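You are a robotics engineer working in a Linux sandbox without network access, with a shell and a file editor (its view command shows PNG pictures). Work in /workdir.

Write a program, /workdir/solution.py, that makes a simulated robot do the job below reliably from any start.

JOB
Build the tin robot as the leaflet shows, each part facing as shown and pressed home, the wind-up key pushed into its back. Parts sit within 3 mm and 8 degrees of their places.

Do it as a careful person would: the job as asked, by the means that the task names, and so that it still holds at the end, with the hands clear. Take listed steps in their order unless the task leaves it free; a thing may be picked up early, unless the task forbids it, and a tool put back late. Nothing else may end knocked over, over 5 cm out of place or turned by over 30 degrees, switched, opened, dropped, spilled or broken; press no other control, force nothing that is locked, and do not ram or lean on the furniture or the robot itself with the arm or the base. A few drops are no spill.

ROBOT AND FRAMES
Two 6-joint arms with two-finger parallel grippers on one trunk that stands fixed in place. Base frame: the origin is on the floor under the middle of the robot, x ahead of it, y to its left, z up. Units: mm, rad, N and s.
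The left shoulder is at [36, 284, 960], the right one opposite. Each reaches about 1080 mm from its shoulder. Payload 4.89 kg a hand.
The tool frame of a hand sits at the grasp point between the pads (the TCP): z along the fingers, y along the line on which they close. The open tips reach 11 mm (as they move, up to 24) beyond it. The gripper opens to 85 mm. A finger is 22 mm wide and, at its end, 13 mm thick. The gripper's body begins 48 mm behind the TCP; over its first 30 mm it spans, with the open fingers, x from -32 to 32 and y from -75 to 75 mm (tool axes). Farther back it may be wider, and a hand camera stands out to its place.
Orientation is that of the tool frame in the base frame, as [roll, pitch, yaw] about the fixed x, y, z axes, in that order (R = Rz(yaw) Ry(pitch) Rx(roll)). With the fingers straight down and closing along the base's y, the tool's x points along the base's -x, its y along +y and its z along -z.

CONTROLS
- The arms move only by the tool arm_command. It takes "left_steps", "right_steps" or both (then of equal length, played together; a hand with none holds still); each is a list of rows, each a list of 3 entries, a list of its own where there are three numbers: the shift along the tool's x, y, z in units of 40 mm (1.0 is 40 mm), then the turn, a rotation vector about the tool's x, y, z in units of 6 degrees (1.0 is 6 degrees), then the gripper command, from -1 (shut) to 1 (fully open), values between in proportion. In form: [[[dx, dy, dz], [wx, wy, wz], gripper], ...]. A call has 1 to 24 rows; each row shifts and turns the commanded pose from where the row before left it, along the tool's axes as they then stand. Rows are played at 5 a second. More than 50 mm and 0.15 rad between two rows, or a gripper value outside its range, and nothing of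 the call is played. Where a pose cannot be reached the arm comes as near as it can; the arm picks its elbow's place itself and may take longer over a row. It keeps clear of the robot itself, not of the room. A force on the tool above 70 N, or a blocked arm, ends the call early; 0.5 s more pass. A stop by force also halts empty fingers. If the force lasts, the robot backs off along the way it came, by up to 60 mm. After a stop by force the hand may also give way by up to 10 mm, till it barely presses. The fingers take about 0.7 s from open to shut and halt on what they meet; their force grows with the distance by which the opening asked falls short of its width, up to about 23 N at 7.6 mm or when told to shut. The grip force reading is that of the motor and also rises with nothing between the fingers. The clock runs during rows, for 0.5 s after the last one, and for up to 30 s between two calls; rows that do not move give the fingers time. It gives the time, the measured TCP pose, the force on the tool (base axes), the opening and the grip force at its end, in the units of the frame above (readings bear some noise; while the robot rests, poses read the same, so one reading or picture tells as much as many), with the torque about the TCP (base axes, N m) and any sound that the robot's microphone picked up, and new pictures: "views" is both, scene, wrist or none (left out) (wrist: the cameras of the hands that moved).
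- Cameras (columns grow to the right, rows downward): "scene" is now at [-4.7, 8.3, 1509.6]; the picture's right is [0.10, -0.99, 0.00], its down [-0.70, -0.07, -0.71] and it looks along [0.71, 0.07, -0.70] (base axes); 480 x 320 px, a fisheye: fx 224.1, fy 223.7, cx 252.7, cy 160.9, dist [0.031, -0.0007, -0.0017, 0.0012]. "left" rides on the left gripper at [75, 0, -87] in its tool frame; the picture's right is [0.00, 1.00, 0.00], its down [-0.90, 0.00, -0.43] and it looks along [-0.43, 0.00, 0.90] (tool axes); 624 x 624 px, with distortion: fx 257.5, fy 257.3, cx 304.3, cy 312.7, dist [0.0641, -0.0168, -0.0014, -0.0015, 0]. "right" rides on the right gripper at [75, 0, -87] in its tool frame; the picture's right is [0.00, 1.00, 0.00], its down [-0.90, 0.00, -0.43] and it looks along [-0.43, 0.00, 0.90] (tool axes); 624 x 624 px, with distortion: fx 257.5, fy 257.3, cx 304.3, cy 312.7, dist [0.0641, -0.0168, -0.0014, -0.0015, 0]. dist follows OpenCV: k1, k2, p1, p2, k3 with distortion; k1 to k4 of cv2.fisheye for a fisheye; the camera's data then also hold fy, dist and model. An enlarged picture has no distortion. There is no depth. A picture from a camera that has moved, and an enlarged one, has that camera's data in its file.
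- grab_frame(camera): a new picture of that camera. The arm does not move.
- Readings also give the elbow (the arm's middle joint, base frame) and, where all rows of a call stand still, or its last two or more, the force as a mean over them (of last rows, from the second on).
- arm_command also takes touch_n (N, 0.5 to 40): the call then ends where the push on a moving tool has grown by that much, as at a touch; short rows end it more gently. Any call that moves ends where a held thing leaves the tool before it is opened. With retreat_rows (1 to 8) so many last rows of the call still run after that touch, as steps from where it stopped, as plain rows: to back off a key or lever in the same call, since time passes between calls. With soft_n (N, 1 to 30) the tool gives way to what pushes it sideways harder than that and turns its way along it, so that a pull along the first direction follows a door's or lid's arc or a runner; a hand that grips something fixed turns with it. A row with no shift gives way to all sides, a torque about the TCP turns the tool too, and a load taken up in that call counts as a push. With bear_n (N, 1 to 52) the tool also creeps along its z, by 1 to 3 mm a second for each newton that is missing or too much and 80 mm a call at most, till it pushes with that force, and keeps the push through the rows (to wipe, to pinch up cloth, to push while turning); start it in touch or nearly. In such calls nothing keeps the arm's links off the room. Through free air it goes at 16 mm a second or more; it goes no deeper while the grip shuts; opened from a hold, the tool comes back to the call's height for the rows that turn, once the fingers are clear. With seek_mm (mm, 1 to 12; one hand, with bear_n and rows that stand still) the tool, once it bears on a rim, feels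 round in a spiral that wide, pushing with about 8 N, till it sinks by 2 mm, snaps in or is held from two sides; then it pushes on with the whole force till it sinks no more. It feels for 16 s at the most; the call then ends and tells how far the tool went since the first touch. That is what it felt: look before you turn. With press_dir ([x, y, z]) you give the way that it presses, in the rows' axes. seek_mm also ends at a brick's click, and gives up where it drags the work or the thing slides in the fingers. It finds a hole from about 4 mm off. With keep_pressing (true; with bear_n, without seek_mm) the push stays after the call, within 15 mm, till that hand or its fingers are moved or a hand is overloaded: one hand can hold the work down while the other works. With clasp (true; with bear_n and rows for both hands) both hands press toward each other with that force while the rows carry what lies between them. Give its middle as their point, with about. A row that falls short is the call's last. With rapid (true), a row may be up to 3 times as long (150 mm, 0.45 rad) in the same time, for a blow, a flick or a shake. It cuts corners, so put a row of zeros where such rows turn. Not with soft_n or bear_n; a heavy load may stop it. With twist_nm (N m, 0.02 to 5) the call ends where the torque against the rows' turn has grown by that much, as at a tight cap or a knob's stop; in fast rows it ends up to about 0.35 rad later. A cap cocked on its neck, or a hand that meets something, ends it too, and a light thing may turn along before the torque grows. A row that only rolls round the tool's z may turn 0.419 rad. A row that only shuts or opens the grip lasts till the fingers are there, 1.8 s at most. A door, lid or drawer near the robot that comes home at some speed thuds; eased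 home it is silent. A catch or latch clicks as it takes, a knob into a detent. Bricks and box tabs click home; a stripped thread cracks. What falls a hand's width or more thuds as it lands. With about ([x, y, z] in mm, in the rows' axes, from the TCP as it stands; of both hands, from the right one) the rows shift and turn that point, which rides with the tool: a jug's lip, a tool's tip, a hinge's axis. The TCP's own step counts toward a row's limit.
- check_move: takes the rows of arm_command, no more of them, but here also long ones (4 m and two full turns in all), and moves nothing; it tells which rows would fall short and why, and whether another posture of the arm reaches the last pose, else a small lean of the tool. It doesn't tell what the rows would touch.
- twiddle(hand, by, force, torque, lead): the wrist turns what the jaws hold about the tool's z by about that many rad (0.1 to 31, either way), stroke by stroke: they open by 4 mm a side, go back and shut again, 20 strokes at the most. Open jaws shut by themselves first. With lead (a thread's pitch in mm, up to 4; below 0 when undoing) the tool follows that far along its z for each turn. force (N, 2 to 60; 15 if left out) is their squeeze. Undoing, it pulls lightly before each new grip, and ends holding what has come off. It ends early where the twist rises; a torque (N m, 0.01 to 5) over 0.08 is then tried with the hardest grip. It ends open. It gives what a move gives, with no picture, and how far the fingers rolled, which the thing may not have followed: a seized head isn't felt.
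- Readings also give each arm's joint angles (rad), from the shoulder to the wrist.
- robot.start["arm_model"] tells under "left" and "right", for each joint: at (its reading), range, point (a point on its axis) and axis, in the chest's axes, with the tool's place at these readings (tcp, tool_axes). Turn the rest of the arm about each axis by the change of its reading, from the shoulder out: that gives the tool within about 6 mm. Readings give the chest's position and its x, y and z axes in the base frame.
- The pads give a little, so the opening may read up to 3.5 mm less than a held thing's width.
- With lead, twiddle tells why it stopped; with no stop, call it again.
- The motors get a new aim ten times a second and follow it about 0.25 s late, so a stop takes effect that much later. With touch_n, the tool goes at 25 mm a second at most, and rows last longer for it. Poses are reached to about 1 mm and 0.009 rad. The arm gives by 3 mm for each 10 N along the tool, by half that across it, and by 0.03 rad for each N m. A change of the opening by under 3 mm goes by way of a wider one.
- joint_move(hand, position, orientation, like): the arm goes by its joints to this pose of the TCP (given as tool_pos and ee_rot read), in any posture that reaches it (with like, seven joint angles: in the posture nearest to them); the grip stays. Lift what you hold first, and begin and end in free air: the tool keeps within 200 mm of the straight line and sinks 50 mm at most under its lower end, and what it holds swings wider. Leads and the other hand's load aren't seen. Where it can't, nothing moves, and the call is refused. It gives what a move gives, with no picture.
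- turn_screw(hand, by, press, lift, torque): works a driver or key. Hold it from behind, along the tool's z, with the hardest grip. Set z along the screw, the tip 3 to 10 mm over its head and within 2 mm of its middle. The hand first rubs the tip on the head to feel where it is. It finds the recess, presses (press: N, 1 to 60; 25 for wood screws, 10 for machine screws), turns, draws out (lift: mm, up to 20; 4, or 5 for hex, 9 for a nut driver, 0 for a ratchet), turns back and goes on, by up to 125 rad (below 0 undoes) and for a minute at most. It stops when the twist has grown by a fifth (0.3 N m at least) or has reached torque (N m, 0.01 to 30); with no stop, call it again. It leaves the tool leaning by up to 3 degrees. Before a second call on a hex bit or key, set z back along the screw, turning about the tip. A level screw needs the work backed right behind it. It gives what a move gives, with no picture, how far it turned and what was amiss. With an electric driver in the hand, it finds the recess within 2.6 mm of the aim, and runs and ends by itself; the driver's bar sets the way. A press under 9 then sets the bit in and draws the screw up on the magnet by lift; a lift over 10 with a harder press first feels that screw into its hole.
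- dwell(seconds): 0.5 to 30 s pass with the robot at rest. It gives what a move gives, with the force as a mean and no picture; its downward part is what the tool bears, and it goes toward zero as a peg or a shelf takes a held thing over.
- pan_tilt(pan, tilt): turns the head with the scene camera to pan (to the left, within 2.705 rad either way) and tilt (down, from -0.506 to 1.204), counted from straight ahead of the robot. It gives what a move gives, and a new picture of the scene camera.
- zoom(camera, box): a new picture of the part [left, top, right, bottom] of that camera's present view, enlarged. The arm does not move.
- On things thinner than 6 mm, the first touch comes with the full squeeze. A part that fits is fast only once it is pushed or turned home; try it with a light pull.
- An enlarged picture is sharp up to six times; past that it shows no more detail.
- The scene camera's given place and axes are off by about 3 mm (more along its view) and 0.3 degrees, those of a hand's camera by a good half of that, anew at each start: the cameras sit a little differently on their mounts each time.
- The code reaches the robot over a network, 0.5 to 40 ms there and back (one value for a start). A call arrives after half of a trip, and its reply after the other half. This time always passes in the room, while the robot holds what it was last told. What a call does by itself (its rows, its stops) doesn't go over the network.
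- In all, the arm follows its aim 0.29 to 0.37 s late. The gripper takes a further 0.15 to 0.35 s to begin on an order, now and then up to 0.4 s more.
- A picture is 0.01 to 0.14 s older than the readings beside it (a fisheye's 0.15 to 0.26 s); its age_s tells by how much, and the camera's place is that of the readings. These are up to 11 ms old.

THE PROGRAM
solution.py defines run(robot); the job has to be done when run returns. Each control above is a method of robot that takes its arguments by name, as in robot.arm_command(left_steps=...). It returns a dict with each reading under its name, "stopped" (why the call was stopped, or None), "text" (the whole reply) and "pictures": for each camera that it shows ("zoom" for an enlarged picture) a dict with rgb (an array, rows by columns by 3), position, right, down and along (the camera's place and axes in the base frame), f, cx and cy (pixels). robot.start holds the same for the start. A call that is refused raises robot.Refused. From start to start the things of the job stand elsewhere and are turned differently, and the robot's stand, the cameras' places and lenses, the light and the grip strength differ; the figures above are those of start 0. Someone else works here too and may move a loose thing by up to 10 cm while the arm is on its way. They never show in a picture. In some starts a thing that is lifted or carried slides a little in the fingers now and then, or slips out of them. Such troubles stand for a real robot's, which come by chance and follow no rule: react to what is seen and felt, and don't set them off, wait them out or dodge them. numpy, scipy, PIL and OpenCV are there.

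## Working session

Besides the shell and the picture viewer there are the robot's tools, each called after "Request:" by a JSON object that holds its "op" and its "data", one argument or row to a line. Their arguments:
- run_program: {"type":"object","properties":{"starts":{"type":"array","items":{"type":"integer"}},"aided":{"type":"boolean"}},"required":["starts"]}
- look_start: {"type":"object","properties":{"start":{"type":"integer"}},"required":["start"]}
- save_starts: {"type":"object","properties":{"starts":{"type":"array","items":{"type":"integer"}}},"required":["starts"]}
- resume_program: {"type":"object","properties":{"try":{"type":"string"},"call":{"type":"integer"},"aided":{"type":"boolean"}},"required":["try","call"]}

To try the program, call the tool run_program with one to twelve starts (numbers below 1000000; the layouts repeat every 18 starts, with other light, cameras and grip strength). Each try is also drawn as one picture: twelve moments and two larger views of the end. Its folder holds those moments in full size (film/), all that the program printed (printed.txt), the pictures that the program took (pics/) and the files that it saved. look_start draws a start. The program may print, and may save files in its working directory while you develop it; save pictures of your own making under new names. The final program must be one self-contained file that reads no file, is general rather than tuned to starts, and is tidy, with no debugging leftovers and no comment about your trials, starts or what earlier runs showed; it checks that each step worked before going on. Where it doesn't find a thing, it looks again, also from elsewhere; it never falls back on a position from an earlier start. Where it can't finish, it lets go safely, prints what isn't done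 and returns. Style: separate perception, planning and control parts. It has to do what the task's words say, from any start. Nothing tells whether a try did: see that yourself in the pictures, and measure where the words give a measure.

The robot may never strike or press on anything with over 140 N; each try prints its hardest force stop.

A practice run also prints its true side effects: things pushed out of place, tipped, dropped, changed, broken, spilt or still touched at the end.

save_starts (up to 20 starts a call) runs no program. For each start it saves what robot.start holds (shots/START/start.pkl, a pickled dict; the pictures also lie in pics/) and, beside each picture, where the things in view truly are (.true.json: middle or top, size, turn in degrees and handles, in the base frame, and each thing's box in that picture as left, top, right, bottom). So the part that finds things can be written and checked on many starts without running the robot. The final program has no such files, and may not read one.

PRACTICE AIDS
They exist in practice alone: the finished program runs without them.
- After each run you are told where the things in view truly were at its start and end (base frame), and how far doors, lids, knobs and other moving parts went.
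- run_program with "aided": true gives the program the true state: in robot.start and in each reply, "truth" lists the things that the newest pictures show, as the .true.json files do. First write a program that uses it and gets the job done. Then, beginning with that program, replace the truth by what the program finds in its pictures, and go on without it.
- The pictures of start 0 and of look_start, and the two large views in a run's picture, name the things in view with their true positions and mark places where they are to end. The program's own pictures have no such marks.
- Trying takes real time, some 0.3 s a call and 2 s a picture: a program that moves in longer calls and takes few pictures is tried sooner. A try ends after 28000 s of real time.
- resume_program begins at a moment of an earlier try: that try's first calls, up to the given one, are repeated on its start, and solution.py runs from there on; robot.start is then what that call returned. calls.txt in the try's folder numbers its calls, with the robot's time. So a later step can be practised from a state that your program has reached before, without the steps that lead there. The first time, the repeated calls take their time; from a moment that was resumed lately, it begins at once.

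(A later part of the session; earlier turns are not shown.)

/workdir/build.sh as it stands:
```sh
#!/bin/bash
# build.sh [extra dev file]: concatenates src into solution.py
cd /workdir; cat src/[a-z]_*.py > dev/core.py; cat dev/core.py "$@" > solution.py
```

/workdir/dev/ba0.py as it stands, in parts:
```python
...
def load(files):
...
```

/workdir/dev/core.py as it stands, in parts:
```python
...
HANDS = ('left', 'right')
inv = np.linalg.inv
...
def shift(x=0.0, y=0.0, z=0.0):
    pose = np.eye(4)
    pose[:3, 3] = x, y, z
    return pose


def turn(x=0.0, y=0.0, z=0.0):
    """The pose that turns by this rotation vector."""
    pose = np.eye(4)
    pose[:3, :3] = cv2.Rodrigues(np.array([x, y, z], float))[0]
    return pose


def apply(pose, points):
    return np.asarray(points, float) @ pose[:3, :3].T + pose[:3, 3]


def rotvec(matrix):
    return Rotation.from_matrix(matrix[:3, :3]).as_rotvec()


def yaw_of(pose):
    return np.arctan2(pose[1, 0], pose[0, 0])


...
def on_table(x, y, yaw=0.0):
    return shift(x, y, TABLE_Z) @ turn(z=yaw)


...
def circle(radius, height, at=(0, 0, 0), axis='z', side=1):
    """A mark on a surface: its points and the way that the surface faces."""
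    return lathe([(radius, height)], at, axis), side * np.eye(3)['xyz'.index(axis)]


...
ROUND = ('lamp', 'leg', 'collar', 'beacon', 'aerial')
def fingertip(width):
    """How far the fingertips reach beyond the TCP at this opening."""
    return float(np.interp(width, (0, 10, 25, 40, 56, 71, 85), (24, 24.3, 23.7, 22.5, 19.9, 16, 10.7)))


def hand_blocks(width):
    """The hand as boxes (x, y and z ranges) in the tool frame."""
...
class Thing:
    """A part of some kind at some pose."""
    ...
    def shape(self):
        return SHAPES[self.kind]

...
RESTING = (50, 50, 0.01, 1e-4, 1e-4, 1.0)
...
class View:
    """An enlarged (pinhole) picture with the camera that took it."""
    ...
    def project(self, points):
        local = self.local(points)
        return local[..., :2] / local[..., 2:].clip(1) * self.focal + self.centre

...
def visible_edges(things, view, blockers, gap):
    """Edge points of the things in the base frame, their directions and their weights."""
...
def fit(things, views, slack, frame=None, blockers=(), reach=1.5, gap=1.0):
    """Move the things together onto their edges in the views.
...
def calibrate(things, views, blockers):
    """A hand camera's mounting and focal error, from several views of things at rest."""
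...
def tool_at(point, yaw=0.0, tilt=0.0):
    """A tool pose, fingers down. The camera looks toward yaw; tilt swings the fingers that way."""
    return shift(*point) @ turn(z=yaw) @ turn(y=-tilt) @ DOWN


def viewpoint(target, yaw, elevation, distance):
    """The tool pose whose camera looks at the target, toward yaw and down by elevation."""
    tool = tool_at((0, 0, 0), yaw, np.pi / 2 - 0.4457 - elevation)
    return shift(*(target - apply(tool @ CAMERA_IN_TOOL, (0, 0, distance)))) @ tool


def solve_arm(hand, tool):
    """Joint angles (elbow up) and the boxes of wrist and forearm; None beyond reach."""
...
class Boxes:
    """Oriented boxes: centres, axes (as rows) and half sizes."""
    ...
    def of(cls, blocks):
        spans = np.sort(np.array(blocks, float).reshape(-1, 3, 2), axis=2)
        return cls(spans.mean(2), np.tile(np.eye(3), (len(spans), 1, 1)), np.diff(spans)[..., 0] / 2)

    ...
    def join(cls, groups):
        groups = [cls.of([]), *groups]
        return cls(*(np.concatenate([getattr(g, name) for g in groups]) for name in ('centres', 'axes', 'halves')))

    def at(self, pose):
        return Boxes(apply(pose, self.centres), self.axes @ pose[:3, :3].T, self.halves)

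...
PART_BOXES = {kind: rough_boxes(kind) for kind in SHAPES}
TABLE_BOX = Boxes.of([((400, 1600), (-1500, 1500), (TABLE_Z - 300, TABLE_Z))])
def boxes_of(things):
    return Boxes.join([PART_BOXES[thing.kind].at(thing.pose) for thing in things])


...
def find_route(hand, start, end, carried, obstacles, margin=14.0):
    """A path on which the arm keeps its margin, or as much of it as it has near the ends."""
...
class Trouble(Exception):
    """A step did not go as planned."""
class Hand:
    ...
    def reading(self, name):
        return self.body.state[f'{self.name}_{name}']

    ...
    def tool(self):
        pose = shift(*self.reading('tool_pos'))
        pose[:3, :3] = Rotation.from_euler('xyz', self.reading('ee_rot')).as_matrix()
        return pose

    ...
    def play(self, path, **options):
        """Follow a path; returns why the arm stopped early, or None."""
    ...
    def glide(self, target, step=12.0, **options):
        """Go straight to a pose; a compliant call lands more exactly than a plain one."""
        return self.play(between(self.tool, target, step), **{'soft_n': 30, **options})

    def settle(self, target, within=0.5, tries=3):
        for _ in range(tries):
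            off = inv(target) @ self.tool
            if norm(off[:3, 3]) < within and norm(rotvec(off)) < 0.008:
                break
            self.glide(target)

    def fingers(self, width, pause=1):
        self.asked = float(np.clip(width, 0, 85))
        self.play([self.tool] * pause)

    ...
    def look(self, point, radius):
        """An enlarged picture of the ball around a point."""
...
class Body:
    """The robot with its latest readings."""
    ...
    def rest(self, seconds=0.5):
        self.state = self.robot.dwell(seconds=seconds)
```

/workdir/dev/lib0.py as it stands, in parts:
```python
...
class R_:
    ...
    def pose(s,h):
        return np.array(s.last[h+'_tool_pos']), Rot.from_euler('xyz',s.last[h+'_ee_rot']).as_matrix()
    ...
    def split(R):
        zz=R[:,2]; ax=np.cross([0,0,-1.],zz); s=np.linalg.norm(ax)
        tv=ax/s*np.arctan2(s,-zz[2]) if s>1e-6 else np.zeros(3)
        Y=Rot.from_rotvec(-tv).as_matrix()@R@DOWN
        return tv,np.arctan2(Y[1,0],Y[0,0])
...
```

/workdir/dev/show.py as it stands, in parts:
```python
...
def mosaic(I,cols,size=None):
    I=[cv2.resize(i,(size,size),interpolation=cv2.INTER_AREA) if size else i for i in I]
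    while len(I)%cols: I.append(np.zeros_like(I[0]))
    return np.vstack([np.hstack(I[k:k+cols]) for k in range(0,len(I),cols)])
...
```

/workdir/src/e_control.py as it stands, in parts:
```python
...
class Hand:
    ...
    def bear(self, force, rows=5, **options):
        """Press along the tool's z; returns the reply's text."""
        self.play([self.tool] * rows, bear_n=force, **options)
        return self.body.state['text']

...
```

View /workdir/start0/pics/000_scene.png

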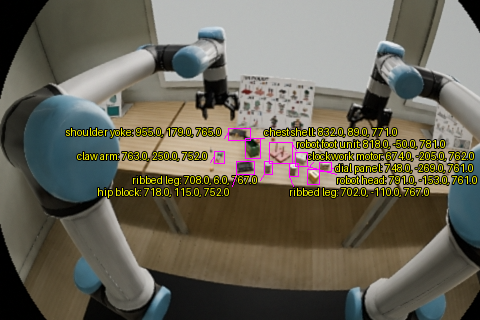

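```bash
cd /workdir && ls -la pics runs dev runs/010_start0 | head -120; cat truth.py; cat dev/show.py; cat dev/lib0.py | head -120
```

```text
dev:
total 102820
drwxr-xr-x 3 agent agent     4096 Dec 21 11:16 .
drwxr-xr-x 9 agent agent     4096 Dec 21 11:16 ..
drwxr-xr-x 2 agent agent     4096 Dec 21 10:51 __pycache__
-rw-r--r-- 1 agent agent     4621 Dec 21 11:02 ba0.py
-rw-r--r-- 1 agent agent    34708 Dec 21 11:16 core.py
-rw-r--r-- 1 agent agent  4674800 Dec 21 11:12 fing.pkl
-rw-r--r-- 1 agent agent     5337 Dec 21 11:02 fit0.pkl
-rw-r--r-- 1 agent agent     4433 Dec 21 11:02 geom0.py
-rw-r--r-- 1 agent agent  3506120 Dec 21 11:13 grip.pkl
-rw-r--r-- 1 agent agent     4624 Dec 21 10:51 lib0.py
-rw-r--r-- 1 agent agent     4700 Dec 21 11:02 models0.py
-rw-r--r-- 1 agent agent      595 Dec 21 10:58 show.py
-rw-r--r-- 1 agent agent     1618 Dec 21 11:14 t1.py
-rw-r--r-- 1 agent agent 97001850 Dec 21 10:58 views0.pkl

pics:
total 8
drwxr-xr-x 2 agent agent 4096 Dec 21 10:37 .
drwxr-xr-x 9 agent agent 4096 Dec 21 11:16 ..

runs:
total 52
drwxr-xr-x 13 agent agent 4096 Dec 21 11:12 .
drwxr-xr-x  9 agent agent 4096 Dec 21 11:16 ..
drwxr-xr-x  3 agent agent 4096 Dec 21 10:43 002_start1
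drwxr-xr-x  4 agent agent 4096 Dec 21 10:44 003_start0
drwxr-xr-x  4 agent agent 4096 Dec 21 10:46 004_start0
drwxr-xr-x  4 agent agent 4096 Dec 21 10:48 005_start0
drwxr-xr-x  4 agent agent 4096 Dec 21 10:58 006_start0
drwxr-xr-x  4 agent agent 4096 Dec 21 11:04 007_start0
drwxr-xr-x  4 agent agent 4096 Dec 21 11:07 008_start0
drwxr-xr-x  4 agent agent 4096 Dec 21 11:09 009_start0
drwxr-xr-x  4 agent agent 4096 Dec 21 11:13 010_start0
drwxr-xr-x  4 agent agent 4096 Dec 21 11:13 010_start11
drwxr-xr-x  4 agent agent 4096 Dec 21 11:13 010_start7

runs/010_start0:
total 13492
drwxr-xr-x  4 agent agent    4096 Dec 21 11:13 .
drwxr-xr-x 13 agent agent    4096 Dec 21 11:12 ..
-rw-r--r--  1 agent agent     389 Jan  1  1970 calls.txt
drwxr-xr-x  2 agent agent    4096 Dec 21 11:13 film
-rw-r--r--  1 agent agent  929694 Jan  1  1970 film.png
-rw-r--r--  1 agent agent 3506120 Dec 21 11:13 grip.pkl
drwxr-xr-x  2 agent agent    4096 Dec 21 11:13 pics
-rw-r--r--  1 agent agent     528 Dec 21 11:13 printed.txt
-rw-r--r--  1 agent agent    1368 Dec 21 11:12 solution.py
-rw-r--r--  1 agent agent 9348111 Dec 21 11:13 survey.pkl
import json,glob
def things(s):
    out=[]
    for c in ['scene','left','right']:
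        for t in json.load(open(f'/workdir/shots/{s}/pics/000_{c}.true.json'))['things']:
            if not any(o['name']==t['name'] and o['centre']==t['centre'] for o in out): out.append(t)
    return sorted(out,key=lambda t:t['name'])
if __name__=='__main__':
    for s in range(18):
        T=things(s)
        print(s,len(T))
        print('  '+'; '.join(f"{t['name']} {t['centre'][0]:.0f},{t['centre'][1]:.0f} y{t['yaw']:.0f}"+(f" TILT{t['tilt']}" if t['tilt'] else '') for t in T))
    import collections
    S=collections.defaultdict(set)
    for s in range(18):
        for t in things(s): S[t['name']].add((tuple(t['size']),tuple(t['foot_top_z']),tuple(k for k in t if k not in('name','centre','size','yaw','tilt','foot_top_z','box'))))
    for k,v in S.items(): print(k,v)
import pickle,cv2,numpy as np,sys
def mosaic(I,cols,size=None):
    I=[cv2.resize(i,(size,size),interpolation=cv2.INTER_AREA) if size else i for i in I]
    while len(I)%cols: I.append(np.zeros_like(I[0]))
    return np.vstack([np.hstack(I[k:k+cols]) for k in range(0,len(I),cols)])
if __name__=='__main__':
    V=pickle.load(open('/workdir/dev/views0.pkl','rb'))
    for n in set(v[0]['name'] for v in V):
        I=[np.ascontiguousarray(v[4]['rgb'][::-1,::-1,::-1]) for v in V if v[0]['name']==n]
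        print(n,len(I))
        cv2.imwrite('/tmp/p_'+n.split()[-1]+'.png',mosaic(I[:6],3,440))
import numpy as np, cv2, pickle, time
from scipy.spatial.transform import Rotation as Rot
np.set_printoptions(precision=2,suppress=True,linewidth=200)
def Rz(a): return Rot.from_euler('z',a).as_matrix()
def Ry(a): return Rot.from_euler('y',a).as_matrix()
def Rx(a): return Rot.from_euler('x',a).as_matrix()
DOWN=np.diag([-1.,1,-1])
CAM_P=np.array([75,0,-87.]); CAM_R=np.array([[0,1,0],[-0.9023,0,-0.4311],[-0.4311,0,0.9023]]).T
class R_:
    def __init__(s,robot):
        s.r=robot; s.last=robot.start; s.g={'left':1.,'right':1.}
    def pose(s,h):
        return np.array(s.last[h+'_tool_pos']), Rot.from_euler('xyz',s.last[h+'_ee_rot']).as_matrix()
    def rows(s,p0,R0,p,R,g,step=45,ang=0.14):
        rv=Rot.from_matrix(R0.T@R).as_rotvec()
        n=int(max(1,np.ceil(np.linalg.norm(p-p0)/step),np.ceil(np.linalg.norm(rv)/ang)))
        out=[];Rc=R0
        for i in range(n):
            out.append([list(Rc.T@(p-p0)/n/40),list(rv/n/np.radians(6)),g]); Rc=Rc@Rot.from_rotvec(rv/n).as_matrix()
        return out
    def go(s,h,p,R,g=None,step=45,**kw):
        if g is not None: s.g[h]=g
        p=np.array(p,float)
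        rows=s.rows(*s.pose(h),p,R,s.g[h],step)
        while rows:
            s.last=s.r.arm_command(**{h+'_steps':rows[:24]},**kw); rows=rows[24:]
        q,Q=s.pose(h)
        print('go',h,p,'err',q-p,np.degrees(Rot.from_matrix(Q@R.T).as_rotvec()),s.last['stopped'],s.last['time'])
        return s.last
    def zoom_at(s,h,P,half):
        p,R=s.pose(h); C=p+R@CAM_P; x=(R@CAM_R).T@(np.array(P)-C); u=x[:2]/x[2]; r2=u@u
        u=u*(1+0.0641*r2-0.0168*r2*r2)*257.5+[304.3,312.7]
        k=max(52,half/x[2]*257.5)
        u=np.clip(u,k,624-k)
        return s.r.zoom(camera=h,box=[int(u[0]-k),int(u[1]-k),int(u[0]+k),int(u[1]+k)])
def cam_pose(target,dirn,dist,right):
    "tool pose so that the camera looks along dirn at target"
    a=np.array(dirn,float);a/=np.linalg.norm(a); r=np.array(right,float); r-=a*(r@a); r/=np.linalg.norm(r); d=np.cross(a,r)
    R=np.array([r,d,a]).T@CAM_R.T
    return np.array(target)-a*dist-R@CAM_P,R

LIM=np.array([[-2.967,2.967],[-1.658,1.955],[0.035,2.862],[-1.152,4.765],[-2.967,2.967],[-3.054,3.054]])
MIR=np.diag([1.,-1,1])
def ik(h,p,R):
    "elbow-up branch, as at the start; returns q (6) or None"
    p=np.array(p,float)
    if h=='right': p=MIR@p; R=MIR@R@MIR
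    z=R[:,2]; W=p-242.1*z-np.array([60,420,960.])
    rho=np.hypot(W[0],W[1])
    if rho<140: return None
    th=np.arctan2(W[1],W[0])+np.arcsin(134/rho)
    d=np.array([np.cos(th),np.sin(th),0]); n=np.array([-d[1],d[0],0])
    a=np.cross(z,n); s5=np.linalg.norm(a); a/=s5
    q5=np.arctan2(s5,-z@n)
    X=W-100*a; r,v=X@d,X[2]
    c=(r*r+v*v-425**2-392**2)/(2*425*392)
    if abs(c)>1: return None
    q3=np.arccos(c); q2=np.arctan2(r,v)-np.arctan2(392*np.sin(q3),425+392*c)
    q4=q2+q3+np.arctan2(a[2],a@d)
    x=R[:,0]; q6=np.arctan2(-x@np.cross(z,a)*-1,-x@a)
    return np.array([-th,q2,q3,q4,q5,q6])
def ok(h,p,R,m=0.1):
    q=ik(h,p,R)
    return q is not None and np.all(q>LIM[:,0]+m) and np.all(q<LIM[:,1]-m) and q[2]>0.25 and 0.3<q[4]<2.8
def view_pose(T,az,el,dist):
    R=Rz(az)@Ry(-(np.radians(64.46)-el))@DOWN
    a=(R@CAM_R)[:,2]
    return np.array(T,float)-a*dist-R@CAM_P,R
def transit(b,h,p,R,zsafe=900,g=None):
    "up, across with the wrist's roll kept within its range, down"
    p0,R0=b.pose(h)
    if g is not None: b.g[h]=g
    z=max(zsafe,p0[2],p[2])
    q0,q1=ik(h,p0,R0),ik(h,p,R)
    def split(R):
        zz=R[:,2]; ax=np.cross([0,0,-1.],zz); s=np.linalg.norm(ax)
        tv=ax/s*np.arctan2(s,-zz[2]) if s>1e-6 else np.zeros(3)
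        Y=Rot.from_rotvec(-tv).as_matrix()@R@DOWN
        return tv,np.arctan2(Y[1,0],Y[0,0])
    (t0,y0),(t1,y1)=split(R0),split(R)
    best=None
    for k in(-1,0,1):
        dy=y1-y0+2*np.pi*k
        n=int(max(2,np.linalg.norm(p-p0)/40,(abs(dy)+np.linalg.norm(t1-t0))/0.13))+1
        W=[(p0,R0)]
        for s in np.linspace(0,1,n+1):
            pp=p0+(p-p0)*s; pp[2]=z
            W.append((pp,Rot.from_rotvec(t0+(t1-t0)*s).as_matrix()@Rz(y0+dy*s)@DOWN))
        W.append((p,R))
        Q=[ik(h,*w) for w in W]; Q=[q[5] for q in Q if q is not None]
        cost=np.abs(np.diff(Q)).sum()
        if best is None or cost<best[0]: best=(cost,W)
    rows=[]
    for a,c in zip(best[1],best[1][1:]):
        if np.linalg.norm(a[0]-c[0])>0.5 or np.abs(a[1]-c[1]).max()>1e-3: rows+=b.rows(*a,*c,b.g[h],48,0.148)
    while rows:
        b.last=b.r.arm_command(**{h+'_steps':rows[:24]}); rows=rows[24:]
    q,Q=b.pose(h)
    if np.linalg.norm(q-p)>6 or b.last['stopped']: print('transit',h,p,'err',q-p,b.last['stopped'])
    return b.last
```

```bash
cd /workdir && ls runs/00[3-5]*/pics | head -60; cat runs/010_start0/solution.py; cat runs/010_start0/calls.txt; python3 -c "
import pickle,cv2,numpy as np,sys
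sys.path.insert(0,'dev')
from show import mosaic
S=pickle.load(open('runs/010_start0/survey.pkl','rb'))
print([(h,p['rgb'].shape,p['f'],np.round(p['position'])) for h,p in S])
cv2.imwrite('/tmp/s0.png',mosaic([np.ascontiguousarray(p['rgb'][::-1,::-1,::-1]) for h,p in S],4,450))
"
```

```text
runs/003_start0/pics:
000_left.json
000_left.png
000_right.json
000_right.png
000_scene.json
000_scene.png
001_zoom.json
001_zoom.png
002_zoom.json
002_zoom.png
003_zoom.json
003_zoom.png
004_zoom.json
004_zoom.png
005_zoom.json
005_zoom.png
006_zoom.json
006_zoom.png
007_zoom.json
007_zoom.png

runs/004_start0/pics:
000_left.json
000_left.png
000_right.json
000_right.png
000_scene.json
000_scene.png
004_right.json
004_right.png
004_scene.json
004_scene.png

runs/005_start0/pics:
000_left.json
000_left.png
000_right.json
000_right.png
000_scene.json
000_scene.png
035_right.json
035_right.png
037_zoom.json
037_zoom.png
038_zoom.json
038_zoom.png
039_zoom.json
039_zoom.png
040_zoom.json
040_zoom.png
041_zoom.json
041_zoom.png
042_zoom.json
042_zoom.png
043_zoom.json
043_zoom.png
044_zoom.json
044_zoom.png
045_zoom.json
import sys; sys.path.insert(0,'/workdir/dev')
from lib0 import *
def run(robot):
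    b=R_(robot); t0=time.time(); out=[]
    for x,y in((690,410),(950,410),(950,140),(690,140)):
        P={h:view_pose([x,k*y,740],0,np.radians(70),400) for h,k in(('left',1),('right',-1))}
        for h in P:
            p,R=P[h]; Rn=Ry(-np.radians(25))@R; C=p+R@CAM_P; P[h]=(C-Rn@CAM_P,Rn)
        if y<200: P['right']=(P['right'][0]+[0,-0,0],P['right'][1])
        rows={h:b.rows(*b.pose(h),*P[h],1.) for h in P}; n=max(map(len,rows.values()))
        b.last=robot.arm_command(**{h+'_steps':rows[h]+[[[0,0,0],[0,0,0],1]]*(n-len(rows[h])+1) for h in P})
        for h,k in(('left',1),('right',-1)):
            print(b.pose(h)[0]-P[h][0],b.last['stopped'])
            out.append((h,b.zoom_at(h,[x,k*y,740],205)['pictures']['zoom']))
    pickle.dump(out,open('survey.pkl','wb'))
    print(time.time()-t0)
    if abs(robot.start['left_tool_pos'][0]-620.1)<.3:
        G=[]
        b.go('left',[700,250,1000],DOWN)
        transit(b,'right',*view_pose([700,250,1060],1.0,np.radians(0),420))
        for yaw,w in((1.0,85),(1.0,20),(1+np.pi/2,20)):
            b.go('left',[700,250,1000],Rz(yaw)@DOWN,g=w/42.5-1); b.last=robot.dwell(seconds=1)
            G.append((b.pose('left'),w,b.zoom_at('right',[700,250,1080],135)['pictures']['zoom']))
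        pickle.dump(G,open('grip.pkl','wb'))
1 2.2 s arm_command
2 2.2 s zoom
3 2.2 s zoom
4 4.3 s arm_command
5 4.3 s zoom
6 4.3 s zoom
7 6.4 s arm_command
8 6.4 s zoom
9 6.4 s zoom
10 8.6 s arm_command
11 8.6 s zoom
12 8.6 s zoom
13 9.9 s arm_command
14 14.2 s arm_command
15 16.5 s arm_command
16 18.0 s dwell
17 18.0 s zoom
18 19.6 s arm_command
19 21.1 s dwell
20 21.1 s zoom
21 24.2 s arm_command
22 25.7 s dwell
23 25.7 s zoom
[('left', (624, 624, 3), 564.2, array([ 551.,  409., 1116.])), ('right', (624, 624, 3), 560.5, array([ 554., -414., 1114.])), ('left', (624, 624, 3), 564.2, array([ 811.,  409., 1117.])), ('right', (624, 624, 3), 566.3, array([ 811., -403., 1118.])), ('left', (624, 624, 3), 562.4, array([ 810.,  140., 1115.])), ('right', (624, 624, 3), 558.7, array([ 817., -139., 1118.])), ('left', (624, 624, 3), 558.8, array([ 553.,  144., 1114.])), ('right', (624, 624, 3), 564.2, array([ 548., -141., 1115.]))]
```

View /tmp/s0.png

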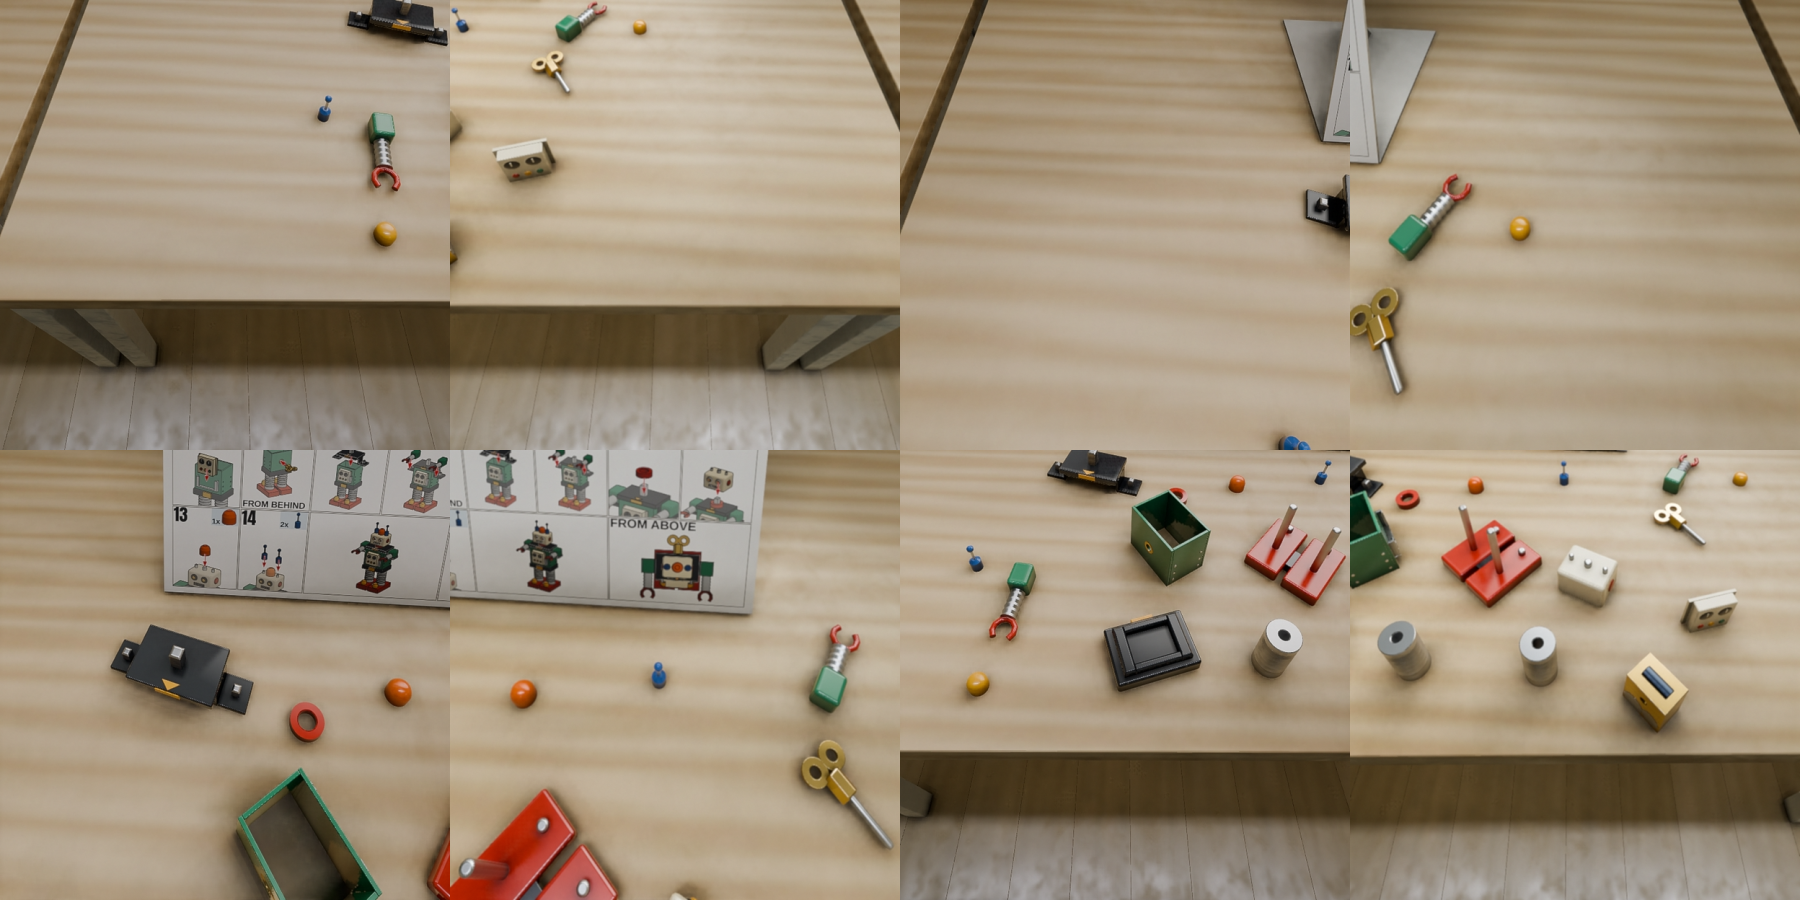

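```bash
cd /workdir
cat > dev/xlib.py <<'E'
import sys,pickle,time
sys.path.insert(0,'/workdir/dev')
from core import *
np.set_printoptions(precision=2,suppress=True,linewidth=200)
D=np.radians
def start0():
    L={'feet':(818.4,-49.5,47.4),'leg1':(702.3,-109.3,0),'leg2':(707.5,6.3,0),'motor':(674.5,-204.2,41.2),'panel':(755,-266.5,-75.8),'key':(869,-268,-53.6),
    'collar':(915.5,71,0),'lamp1':(685.5,268.3,0),'lamp2':(951.9,-361,0),'hip':(716.5,114.7,106.1),'chest':(829.4,91.6,32.3),'yoke':(954,178.7,-107.7),
    'arm1':(788.1,246.5,-99.2),'arm2':(941.5,-270,58.2),'head':(791.4,-152.9,64.1),'beacon':(939.4,-10.7,0),'aerial1':(811.3,301.9,0),'aerial2':(945,-115,0)}
    return {n:Thing(n.rstrip('12'),on_table(x,y,D(a))) for n,(x,y,a) in L.items()}
def P(p): return f'{p[:3,3]} r{np.degrees(rotvec(p))}'
LOG=[]
def log(tag,view,things):
    LOG.append((tag,dict(rgb=view.rgb,pose=view.pose.copy(),given=view.given,f=view.focal,gf=view.given_focal,c=view.centre,tool=view.tool,width=view.width),[(t.kind,t.pose.copy()) for t in things]))
def unlog(d):
    g=d['given']
    v=View(dict(rgb=d['rgb'],cx=d['c'][0],cy=d['c'][1],position=g[:3,3],right=g[:3,0],down=g[:3,1],along=g[:3,2],f=d['gf']),np.zeros(7),d['tool'],d['width'])
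    v.pose=d['pose']; v.eye=v.pose[:3,3]; v.focal=d['f']; return v
# closing axis, width, tip height, dx, dy
G={'feet':('x',52,60,0,6.2),'lamp':('x',17.9,2,0,0),'leg':('y',30,30,0,0),'hip':('y',57,2.5,0,-1.6),'motor':('y',27.8,22,0,0),'chest':('y',50,42,0,0),
   'panel':('x',40.2,28,0,-13),'key':('x',16,1.5,0,11.5),'yoke':('y',49.8,18,0,0),'arm':('y',27.8,17,0,0),'collar':('y',28.1,1.5,0,0),'head':('y',39.6,14,0,0),
   'beacon':('y',19.8,2,0,0),'aerial':('y',12,2,0,0)}
def grips(kind):
    ax,w,h,dx,dy=G[kind]
    return [tool_at((dx,dy,h+fingertip(w)),(np.pi/2 if ax=='x' else 0)+k*np.pi) for k in (0,1)]
class X:
    def __init__(s,robot,state=None):
        s.robot=robot
        if state: 
            d=pickle.load(open(state,'rb')); robot.start['pictures']=d['lens']
        s.body=Body(robot); s.H=s.body.hands; s.T=start0(); s.toy=['feet']; s.held={}
        if state:
            s.T={n:Thing(k,p) for n,(k,p) in d['T'].items()}; s.toy=d['toy']; s.held=d['held']
            for h in HANDS: s.H[h].error=d['err'][h]; s.H[h].asked=d['asked'][h]
            s.body.rest()
    def save(s):
        pickle.dump(dict(T={n:(t.kind,t.pose) for n,t in s.T.items()},toy=s.toy,held=s.held,err={h:s.H[h].error for h in HANDS},asked={h:s.H[h].asked for h in HANDS},
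            lens={h:s.H[h].lens for h in HANDS}),open('state.pkl','wb'))
        pickle.dump(LOG,open('log.pkl','wb'))
    def carried(s,h):
        b=[Boxes.of(hand_blocks(s.H[h].width))]
        if h in s.held: n,p=s.held[h]; b.append(PART_BOXES[s.T[n].kind].at(p))
        return Boxes.join(b)
    def obstacles(s,h,skip=()):
        o='left' if h=='right' else 'right'
        held=[v[0] for v in s.held.values()]
        b=[TABLE_BOX,boxes_of([t for n,t in s.T.items() if n not in held and n not in skip]),Boxes.of([((1010,1250),(-235,205),(740,800)),((1045,1250),(-235,205),(740,870)),((1080,1250),(-235,205),(740,1010))]),s.carried(o).at(s.H[o].tool)]
        a=solve_arm(o,s.H[o].tool)
        if a: b.append(a[1])
        return Boxes.join(b)
    def go(s,h,pose,skip=()):
        path=find_route(h,s.H[h].tool,pose,s.carried(h),s.obstacles(h,skip))
        if path is None: raise Trouble(f'no route {h} {P(pose)} {solve_arm(h,pose) is not None}')
        st=s.H[h].play(path+[pose])
        if st: print('STOP',st)
    def park(s,h):
        s.go(h,tool_at((600,380 if h=='left' else -380,1020)))
    def say(s,h,tag):
        H=s.H[h]; t=s.body.state['text']
        extra=[l for l in t.split('\n') if not any(k in l for k in('_tool_pos','_ee_rot','_ft_force','_torque','_grip_width','_grasp_force','joint angles','_elbow','chest','head pan','time:'))]
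        print(f'[{s.body.state["time"]:.1f}] {tag} {h} {H.tool[:3,3]} F{np.array(H.reading("ft_force"))} w{H.width} g{H.reading("grasp_force")}',' | '.join(extra))
    def calib(s,h,names,target):
        H=s.H[h]; views=[]
        for yaw,el,dist in ((0,50,300),(90,55,170),(-90,55,170),(180,65,260),(0,40,170),(45,75,200),(-45,50,240)):
            try: s.go(h,viewpoint(target,D(yaw),D(el),dist))
            except Trouble as e: print(e); continue
            s.body.rest(); views.append(H.look(target,90))
        T=[s.T[n] for n in names]; t=time.process_time()
        H.error=calibrate(T,views,list(s.T.values()))
        print(h,'error',H.error[:3],np.degrees(H.error[3:6]),H.error[6]*1000,time.process_time()-t)
        for v in views: log('calib '+h,v,T)
        for n in names: print(n,P(s.T[n].pose))
    def relook(s,h,names,tag,radius=None,slack=RESTING,reach=2.5,centre=None):
        T=[s.T[n] for n in names]; H=s.H[h]
        v=H.look(T[0].middle if centre is None else centre,radius or T[0].shape.radius+15)
        before=T[0].pose
        sl=(*slack[:5],1e-4) if T[0].kind in ROUND else slack
        c=fit(T,[v],sl,blockers=[t for n,t in s.T.items() if n not in names],reach=reach)
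        print(' fit',tag,names[0],f'{c:.2f}',P(inv(before)@T[0].pose)); log(tag,v,T); return v
    def grip_fit(s,h,v,tag,slack=(2,0.3,2,0.01,0.1,0.02)):
        n,p=s.held[h]; t=s.T[n]; H=s.H[h]; t.pose=H.tool@p
        c=fit([t],[v],slack,frame=H.tool,reach=1.5,gap=0.6)
        q=inv(H.tool)@t.pose; print(' grip fit',tag,n,f'{c:.2f}',q[:3,3]-p[:3,3],np.degrees(rotvec(q@inv(p)))); log(tag,v,[t]); return q
    def pick(s,h,n,g,tilt=0,yaw=None,margin=10,lift=45):
        H=s.H[h]; t=s.T[n]; w=G[t.kind][1]
        if yaw is not None: t.pose=shift(*t.pose[:3,3])@turn(z=yaw)
        g=grips(t.kind)[g] if isinstance(g,int) else g
        if tilt: g=g@shift(z=fingertip(w)-6)@turn(y=tilt)@shift(z=-fingertip(w)+6-11*abs(np.sin(tilt)))
        H.asked=min(85,w+2*margin)
        up=t.shape.high[2]-G[t.kind][2]+20
        s.go(h,t.pose@g@shift(z=-up)); s.body.rest()
        s.relook(h,[n],'pick')
        H.settle(t.pose@g@shift(z=-up+8),1.0,1)
        H.glide(t.pose@g,touch_n=8); s.say(h,'down'); print('  off',P(inv(t.pose@g)@H.tool))
        H.fingers(0,2); s.say(h,'shut')
        p=inv(H.tool)@t.pose; p[:3,3]-=np.array([0,(inv(g)@shift())[1,3]*0+p[1,3]-inv(g)[1,3],0])
        s.held[h]=(n,p)
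        H.glide(shift(z=lift)@H.tool); s.say(h,'lifted')
        v=H.look(apply(H.tool@p,t.shape.middle),t.shape.radius+10); s.grip_fit(h,v,'lifted')
    def release(s,h,margin=7,up=40):
        H=s.H[h]; n,p=s.held.pop(h); s.T[n].pose=H.tool@p
        H.fingers(G[s.T[n].kind][1]+2*margin,3); s.say(h,'open')
        H.glide(H.tool@shift(z=-up))
    def put(s,h,pose):
        H=s.H[h]; n,p=s.held[h]; goal=pose@inv(p)
        s.go(h,shift(z=25)@goal); H.glide(shift(z=4)@goal); H.glide(shift(z=-4)@goal,step=3,touch_n=4); s.say(h,'put'); print('  off',P(inv(pose)@H.tool@p))
        s.release(h); s.T[n].pose=on_table(*s.T[n].pose[:2,3],yaw_of(s.T[n].pose))
    def hover(s,h,seat,up,free=False):
        H=s.H[h]; n,p=s.held[h]; F=s.T['feet']
        s.go(h,F.pose@seat@shift(z=up+12)@inv(p)); H.glide(F.pose@seat@shift(z=up)@inv(p))
        s.T[n].pose=H.tool@p
        v=s.relook(h,s.toy,'toy',radius=75,centre=apply(F.pose@seat,(0,0,0)))
        q=s.grip_fit(h,v,'hover'); 
        q0=s.grip_fit(h,v,'hover fixed',(2,0.3,0.01,0.002,0.02,0.02))
        s.held[h]=(n,q0)
        H.settle(F.pose@seat@shift(z=up)@inv(q0),0.4); s.off(h,seat,'aligned')
    def off(s,h,seat,tag):
        n,p=s.held[h]; s.say(h,tag); print('  off',P(inv(s.T['feet'].pose@seat)@s.H[h].tool@p))
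    def seated(s,n,seat):
        s.T[n].pose=s.T['feet'].pose@seat; s.toy.append(n)
E
cat > dev/ov.py <<'E'
import sys; sys.path.insert(0,'/workdir/dev')
from xlib import *
from show import mosaic
def overlay(v,things,tag='',dots=True):
    im=np.ascontiguousarray(v.rgb[:,:,::-1]).copy()
    if things and dots:
        pts,_,w=visible_edges(things,v,(),1.5)
        for p in v.project(pts): cv2.circle(im,(int(p[0]*16),int(p[1]*16)),14,(255,0,255),-1,cv2.LINE_AA,4)
    im=np.ascontiguousarray(im[::-1,::-1]); cv2.putText(im,tag,(5,22),0,0.8,(255,255,0),2); return im
if __name__=='__main__':
    L=pickle.load(open(sys.argv[1]+'/log.pkl','rb'))
    idx=eval(sys.argv[2]) if len(sys.argv)>2 else range(len(L))
    print([(i,l[0]) for i,l in enumerate(L)])
    I=[overlay(unlog(L[i][1]),[Thing(*t) for t in L[i][2]],f'{i} {L[i][0]}') for i in idx]
    cols=int(sys.argv[3]) if len(sys.argv)>3 else 4
    cv2.imwrite('/tmp/ov.png',mosaic(I,cols,int(sys.argv[4]) if len(sys.argv)>4 else 400))
E
./build.sh
cat > solution.py <<'E'
import sys; sys.path.insert(0,'/workdir/dev')
from xlib import *
def run(robot):
    x=X(robot)
    try:
        x.park('right')
        x.calib('left',['hip','leg2','chest'],np.array([740,90,760.])); x.park('left')
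        x.calib('right',['motor','leg1','head','panel'],np.array([730,-180,760.]))
        x.pick('right','feet',0 if solve_arm('right',x.T['feet'].pose@grips('feet')[0]) else 1)
        x.put('right',on_table(800,-45,D(-90)))
        x.body.rest(); x.relook('right',['feet'],'after')
        x.park('right')
    finally: x.save()
E
```

```text
(no output)
```

Request:
{"op": "run_program", "data": {
  "starts": [0]
}}

```text
start 0: the program ran to its end; ended at 99 s after 61 calls; force stops 0; side effects: none; picture: runs/011_start0/film.png
truly, at the start (base frame, mm): robot foot unit middle [818.0, -50.0, 781.0], turned 47.0 degrees; ribbed leg middle [708.0, 6.0, 767.0], turned 41.0 degrees; ribbed leg middle [702.0, -110.0, 767.0], turned 178.0 degrees; clockwork motor middle [674.0, -205.0, 762.0], turned 41.0 degrees; dial panel middle [748.0, -269.0, 761.0], turned -76.0 degrees; wind-up key middle [869.0, -268.0, 747.0], turned -54.0 degrees; neck collar middle [916.0, 71.0, 744.0], turned -17.0 degrees; toe lamp middle [686.0, 268.0, 747.0], turned 19.0 degrees; toe lamp middle [952.0, -361.0, 747.0], turned 169.0 degrees; hip block middle [718.0, 115.0, 752.0], turned 106.0 degrees; chest shell middle [832.0, 89.0, 771.0], turned 32.0 degrees; shoulder yoke middle [955.0, 179.0, 765.0], turned -108.0 degrees; claw arm middle [763.0, 250.0, 752.0], turned -99.0 degrees; claw arm middle [963.0, -284.0, 752.0], turned 58.0 degrees; robot head middle [791.0, -153.0, 761.0], turned 63.0 degrees; head beacon middle [939.0, -11.0, 749.0], turned -36.0 degrees
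truly, at the end (base frame, mm): robot foot unit middle [801.0, -46.0, 781.0], turned -90.0 degrees; ribbed leg middle [708.0, 6.0, 767.0], turned 41.0 degrees; ribbed leg middle [702.0, -110.0, 767.0], turned 178.0 degrees; clockwork motor middle [674.0, -205.0, 762.0], turned 41.0 degrees; dial panel middle [748.0, -269.0, 761.0], turned -76.0 degrees; wind-up key middle [869.0, -268.0, 747.0], turned -54.0 degrees; neck collar middle [916.0, 71.0, 744.0], turned -17.0 degrees; toe lamp middle [686.0, 268.0, 747.0], turned 19.0 degrees; toe lamp middle [952.0, -361.0, 747.0], turned 169.0 degrees; hip block middle [718.0, 115.0, 752.0], turned 106.0 degrees; chest shell middle [832.0, 89.0, 771.0], turned 32.0 degrees; shoulder yoke middle [955.0, 179.0, 765.0], turned -108.0 degrees; claw arm middle [763.0, 250.0, 752.0], turned -99.0 degrees; claw arm middle [963.0, -284.0, 752.0], turned 58.0 degrees; robot head middle [791.0, -153.0, 761.0], turned 63.0 degrees; head beacon middle [939.0, -11.0, 749.0], turned -36.0 degrees
left error [-0.34  0.8  -1.5 ] [ 0.09  0.06 -0.27] -2.367337436615685 1.985638268
hip [715.3  114.67 740.  ] r[  0.     0.   106.05]
leg2 [707.     6.22 740.  ] r[  0.    0.  -19.1]
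chest [830.15  91.72 740.  ] r[ 0.    0.   32.37]
no route right [ 765.7  -180.    907.94] r[180.    -0.     0.84] False
right error [1.68 0.22 4.54] [ 0.04 -0.02 -0.16] -3.841301511057205 2.5161078839999997
motor [ 674.47 -204.18  740.  ] r[ 0.   0.  40.8]
leg1 [ 702.3  -109.14  740.  ] r[ 0.    0.   26.63]
head [ 791.95 -152.72  740.  ] r[ 0.    0.   63.22]
panel [ 754.95 -266.98  740.  ] r[  0.     0.   -76.39]
 fit pick feet 0.61 [-0.24 -0.15  0.  ] r[ 0.    0.   -0.65]
[80.5] down right [813.5 -45.  820.5] F[0.  0.7 0.6] w72.1 g0.0 right joints allow a turn about the tool's z of: [5.061, -0.873]
  off [-0.61 -0.16  0.05] r[ 0.03  0.12 -0.16]
[82.7] shut right [813.4 -45.  820.8] F[0.1 0.5 0.4] w52.0 g22.8 left_mean force: [0.09, 0.11, 0.22] | right_mean force: [-0.02, 0.03, 0.18] | right joints allow a turn about the tool's z of: [5.061, -0.873]
[84.1] lifted right [813.3 -45.3 865.2] F[ 0.6  0.1 -2.8] w52.0 g22.9 right joints allow a turn about the tool's z of: [5.061, -0.873]
 grip fit lifted feet 0.65 [-0.16 -0.77 -0.73] [-0.01 -0.18 -0.07]
[91.2] put right [807.3 -45.5 820.6] F[ 0.   0.5 -1.6] w52.0 g22.7 right joints allow a turn about the tool's z of: [2.618, -3.316] | stopped in row 3 (right hand): the force on the tool changed by as much as was asked; the commanded pose now lies on the row's line, as far along as the tool got
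  off [-0.03  0.58 -0.21] r[ 0.12  0.   -0.01]
[92.9] open right [807.4 -45.8 820.6] F[-0.4 -0.4 -0.3] w66.0 g0.1 left_mean force: [0.06, 0.03, -0.07] | right_mean force: [-0.09, 0.07, -0.41] | right joints allow a turn about the tool's z of: [2.618, -3.316]
 fit after feet 0.60 [ 0.11 -0.41  0.  ] r[-0.    0.    0.16]
```

```bash
cd /workdir && python3 dev/ov.py runs/011_start0 "[0,1,4,7,8,13,14,15]"
```

```text
[(0, 'calib left'), (1, 'calib left'), (2, 'calib left'), (3, 'calib left'), (4, 'calib left'), (5, 'calib left'), (6, 'calib left'), (7, 'calib right'), (8, 'calib right'), (9, 'calib right'), (10, 'calib right'), (11, 'calib right'), (12, 'calib right'), (13, 'pick'), (14, 'lifted'), (15, 'after')]
```

View /tmp/ov.png

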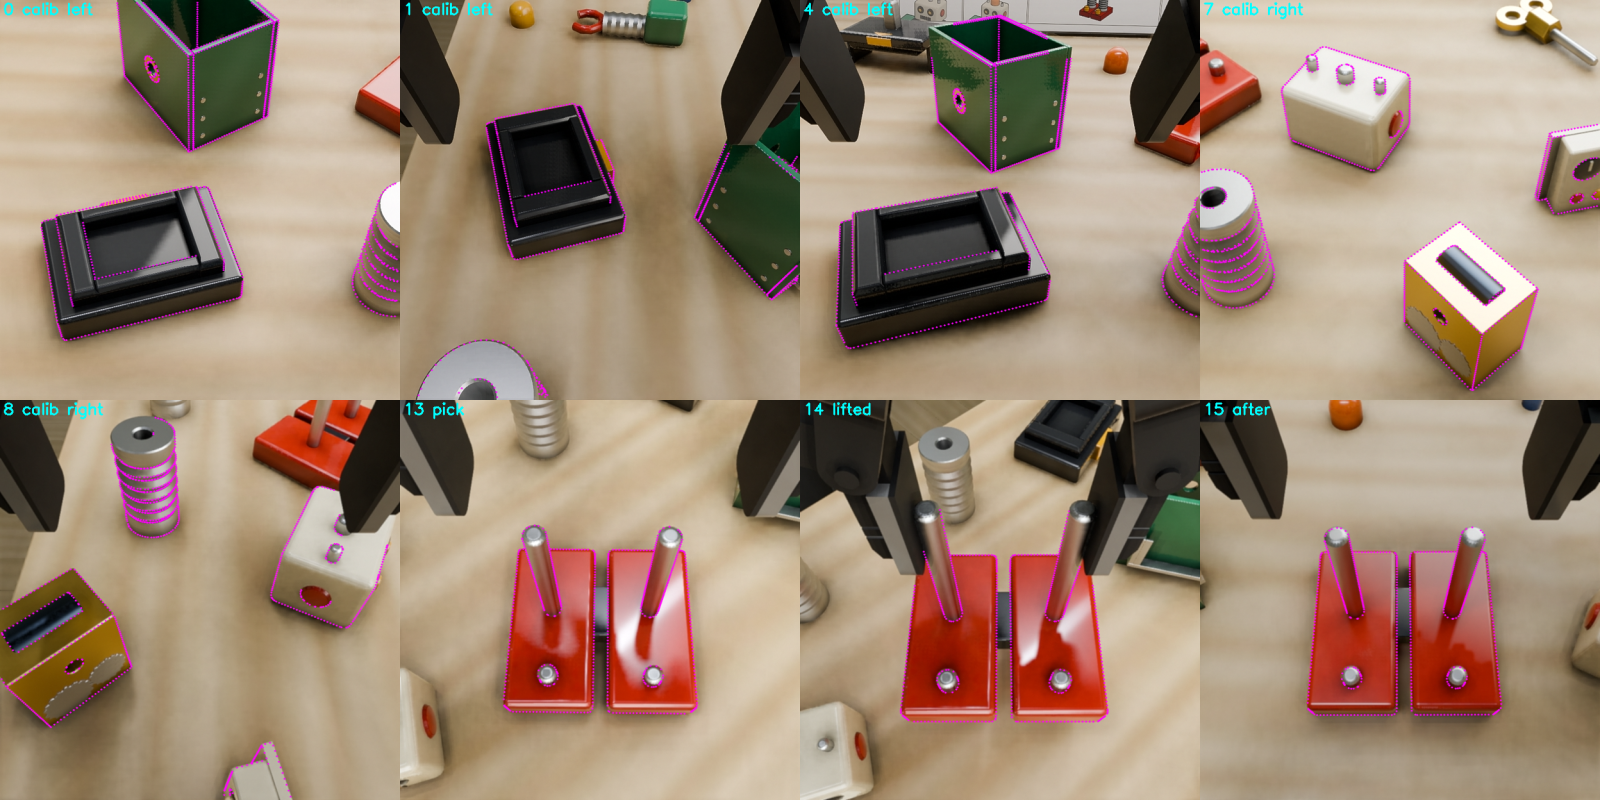

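```bash
cd /workdir && cat >> dev/xlib.py <<'E'
SEAT={'lamp1':shift(-22,-25,15.9),'lamp2':shift(22,-25,15.9),'leg1':shift(22,6.2,15.9),'leg2':shift(-22,6.2,15.9),'hip':shift(0,6.2,70),'motor':shift(0,6.2,86),'chest':shift(0,6.2,86),
 'panel':shift(0,6.2-25.3,98),'key':shift(0,31.7,109),'yoke':shift(0,6.2,125.7),'arm1':shift(-52.4,6.2,130.7),'arm2':shift(52.4,6.2,130.7),'collar':shift(0,6.2,155.7),'head':shift(0,6.2,164.7),
 'beacon':shift(0,6.2,200.7),'aerial1':shift(-18.6,6.2,200.7),'aerial2':shift(18.6,6.2,200.7)}
def underside(x,h,tag):
    o='left' if h=='right' else 'right'; n,p=x.held[h]; sg=1 if h=='left' else -1
    x.go(h,tool_at((660,sg*80,1010),-sg*np.pi/2,D(55))); x.body.rest()
    x.T[n].pose=x.H[h].tool@p; c=x.T[n].middle
    x.go(o,viewpoint(c,sg*np.pi/2,D(0),200)); x.body.rest()
    x.T[n].pose=x.H[h].tool@p
    v=x.H[o].look(c,x.T[n].shape.radius+8); log('under '+tag,v,[x.T[n]]); x.park(o)
def steps(x,h,n,forces=(3,6,10,15,20,28)):
    H=x.H[h]; seat=SEAT[n]; p=x.held[h][1]
    H.glide(x.T['feet'].pose@seat@shift(z=-3)@inv(p),step=3,touch_n=3); x.off(h,seat,'touch')
    for f in forces:
        H.bear(f,5); x.off(h,seat,f'bear {f}')
E
cat > solution.py <<'E'
import sys; sys.path.insert(0,'/workdir/dev')
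from xlib import *
def run(robot):
    x=X(robot,'/workdir/runs/011_start0/state.pkl')
    try:
        h='left'; n='lamp1'
        x.pick(h,n,0,yaw=D(-90))
        underside(x,h,n)
        x.hover(h,SEAT[n],11)
        steps(x,h,n)
        x.release(h); x.body.rest(); x.seated(n,SEAT[n])
        v=x.relook(h,['feet'],'after'); 
        x.relook(h,[n],'after',slack=(1,1,3,.01,.01,.01))
    finally: x.save()
E
```

```text
(no output)
```

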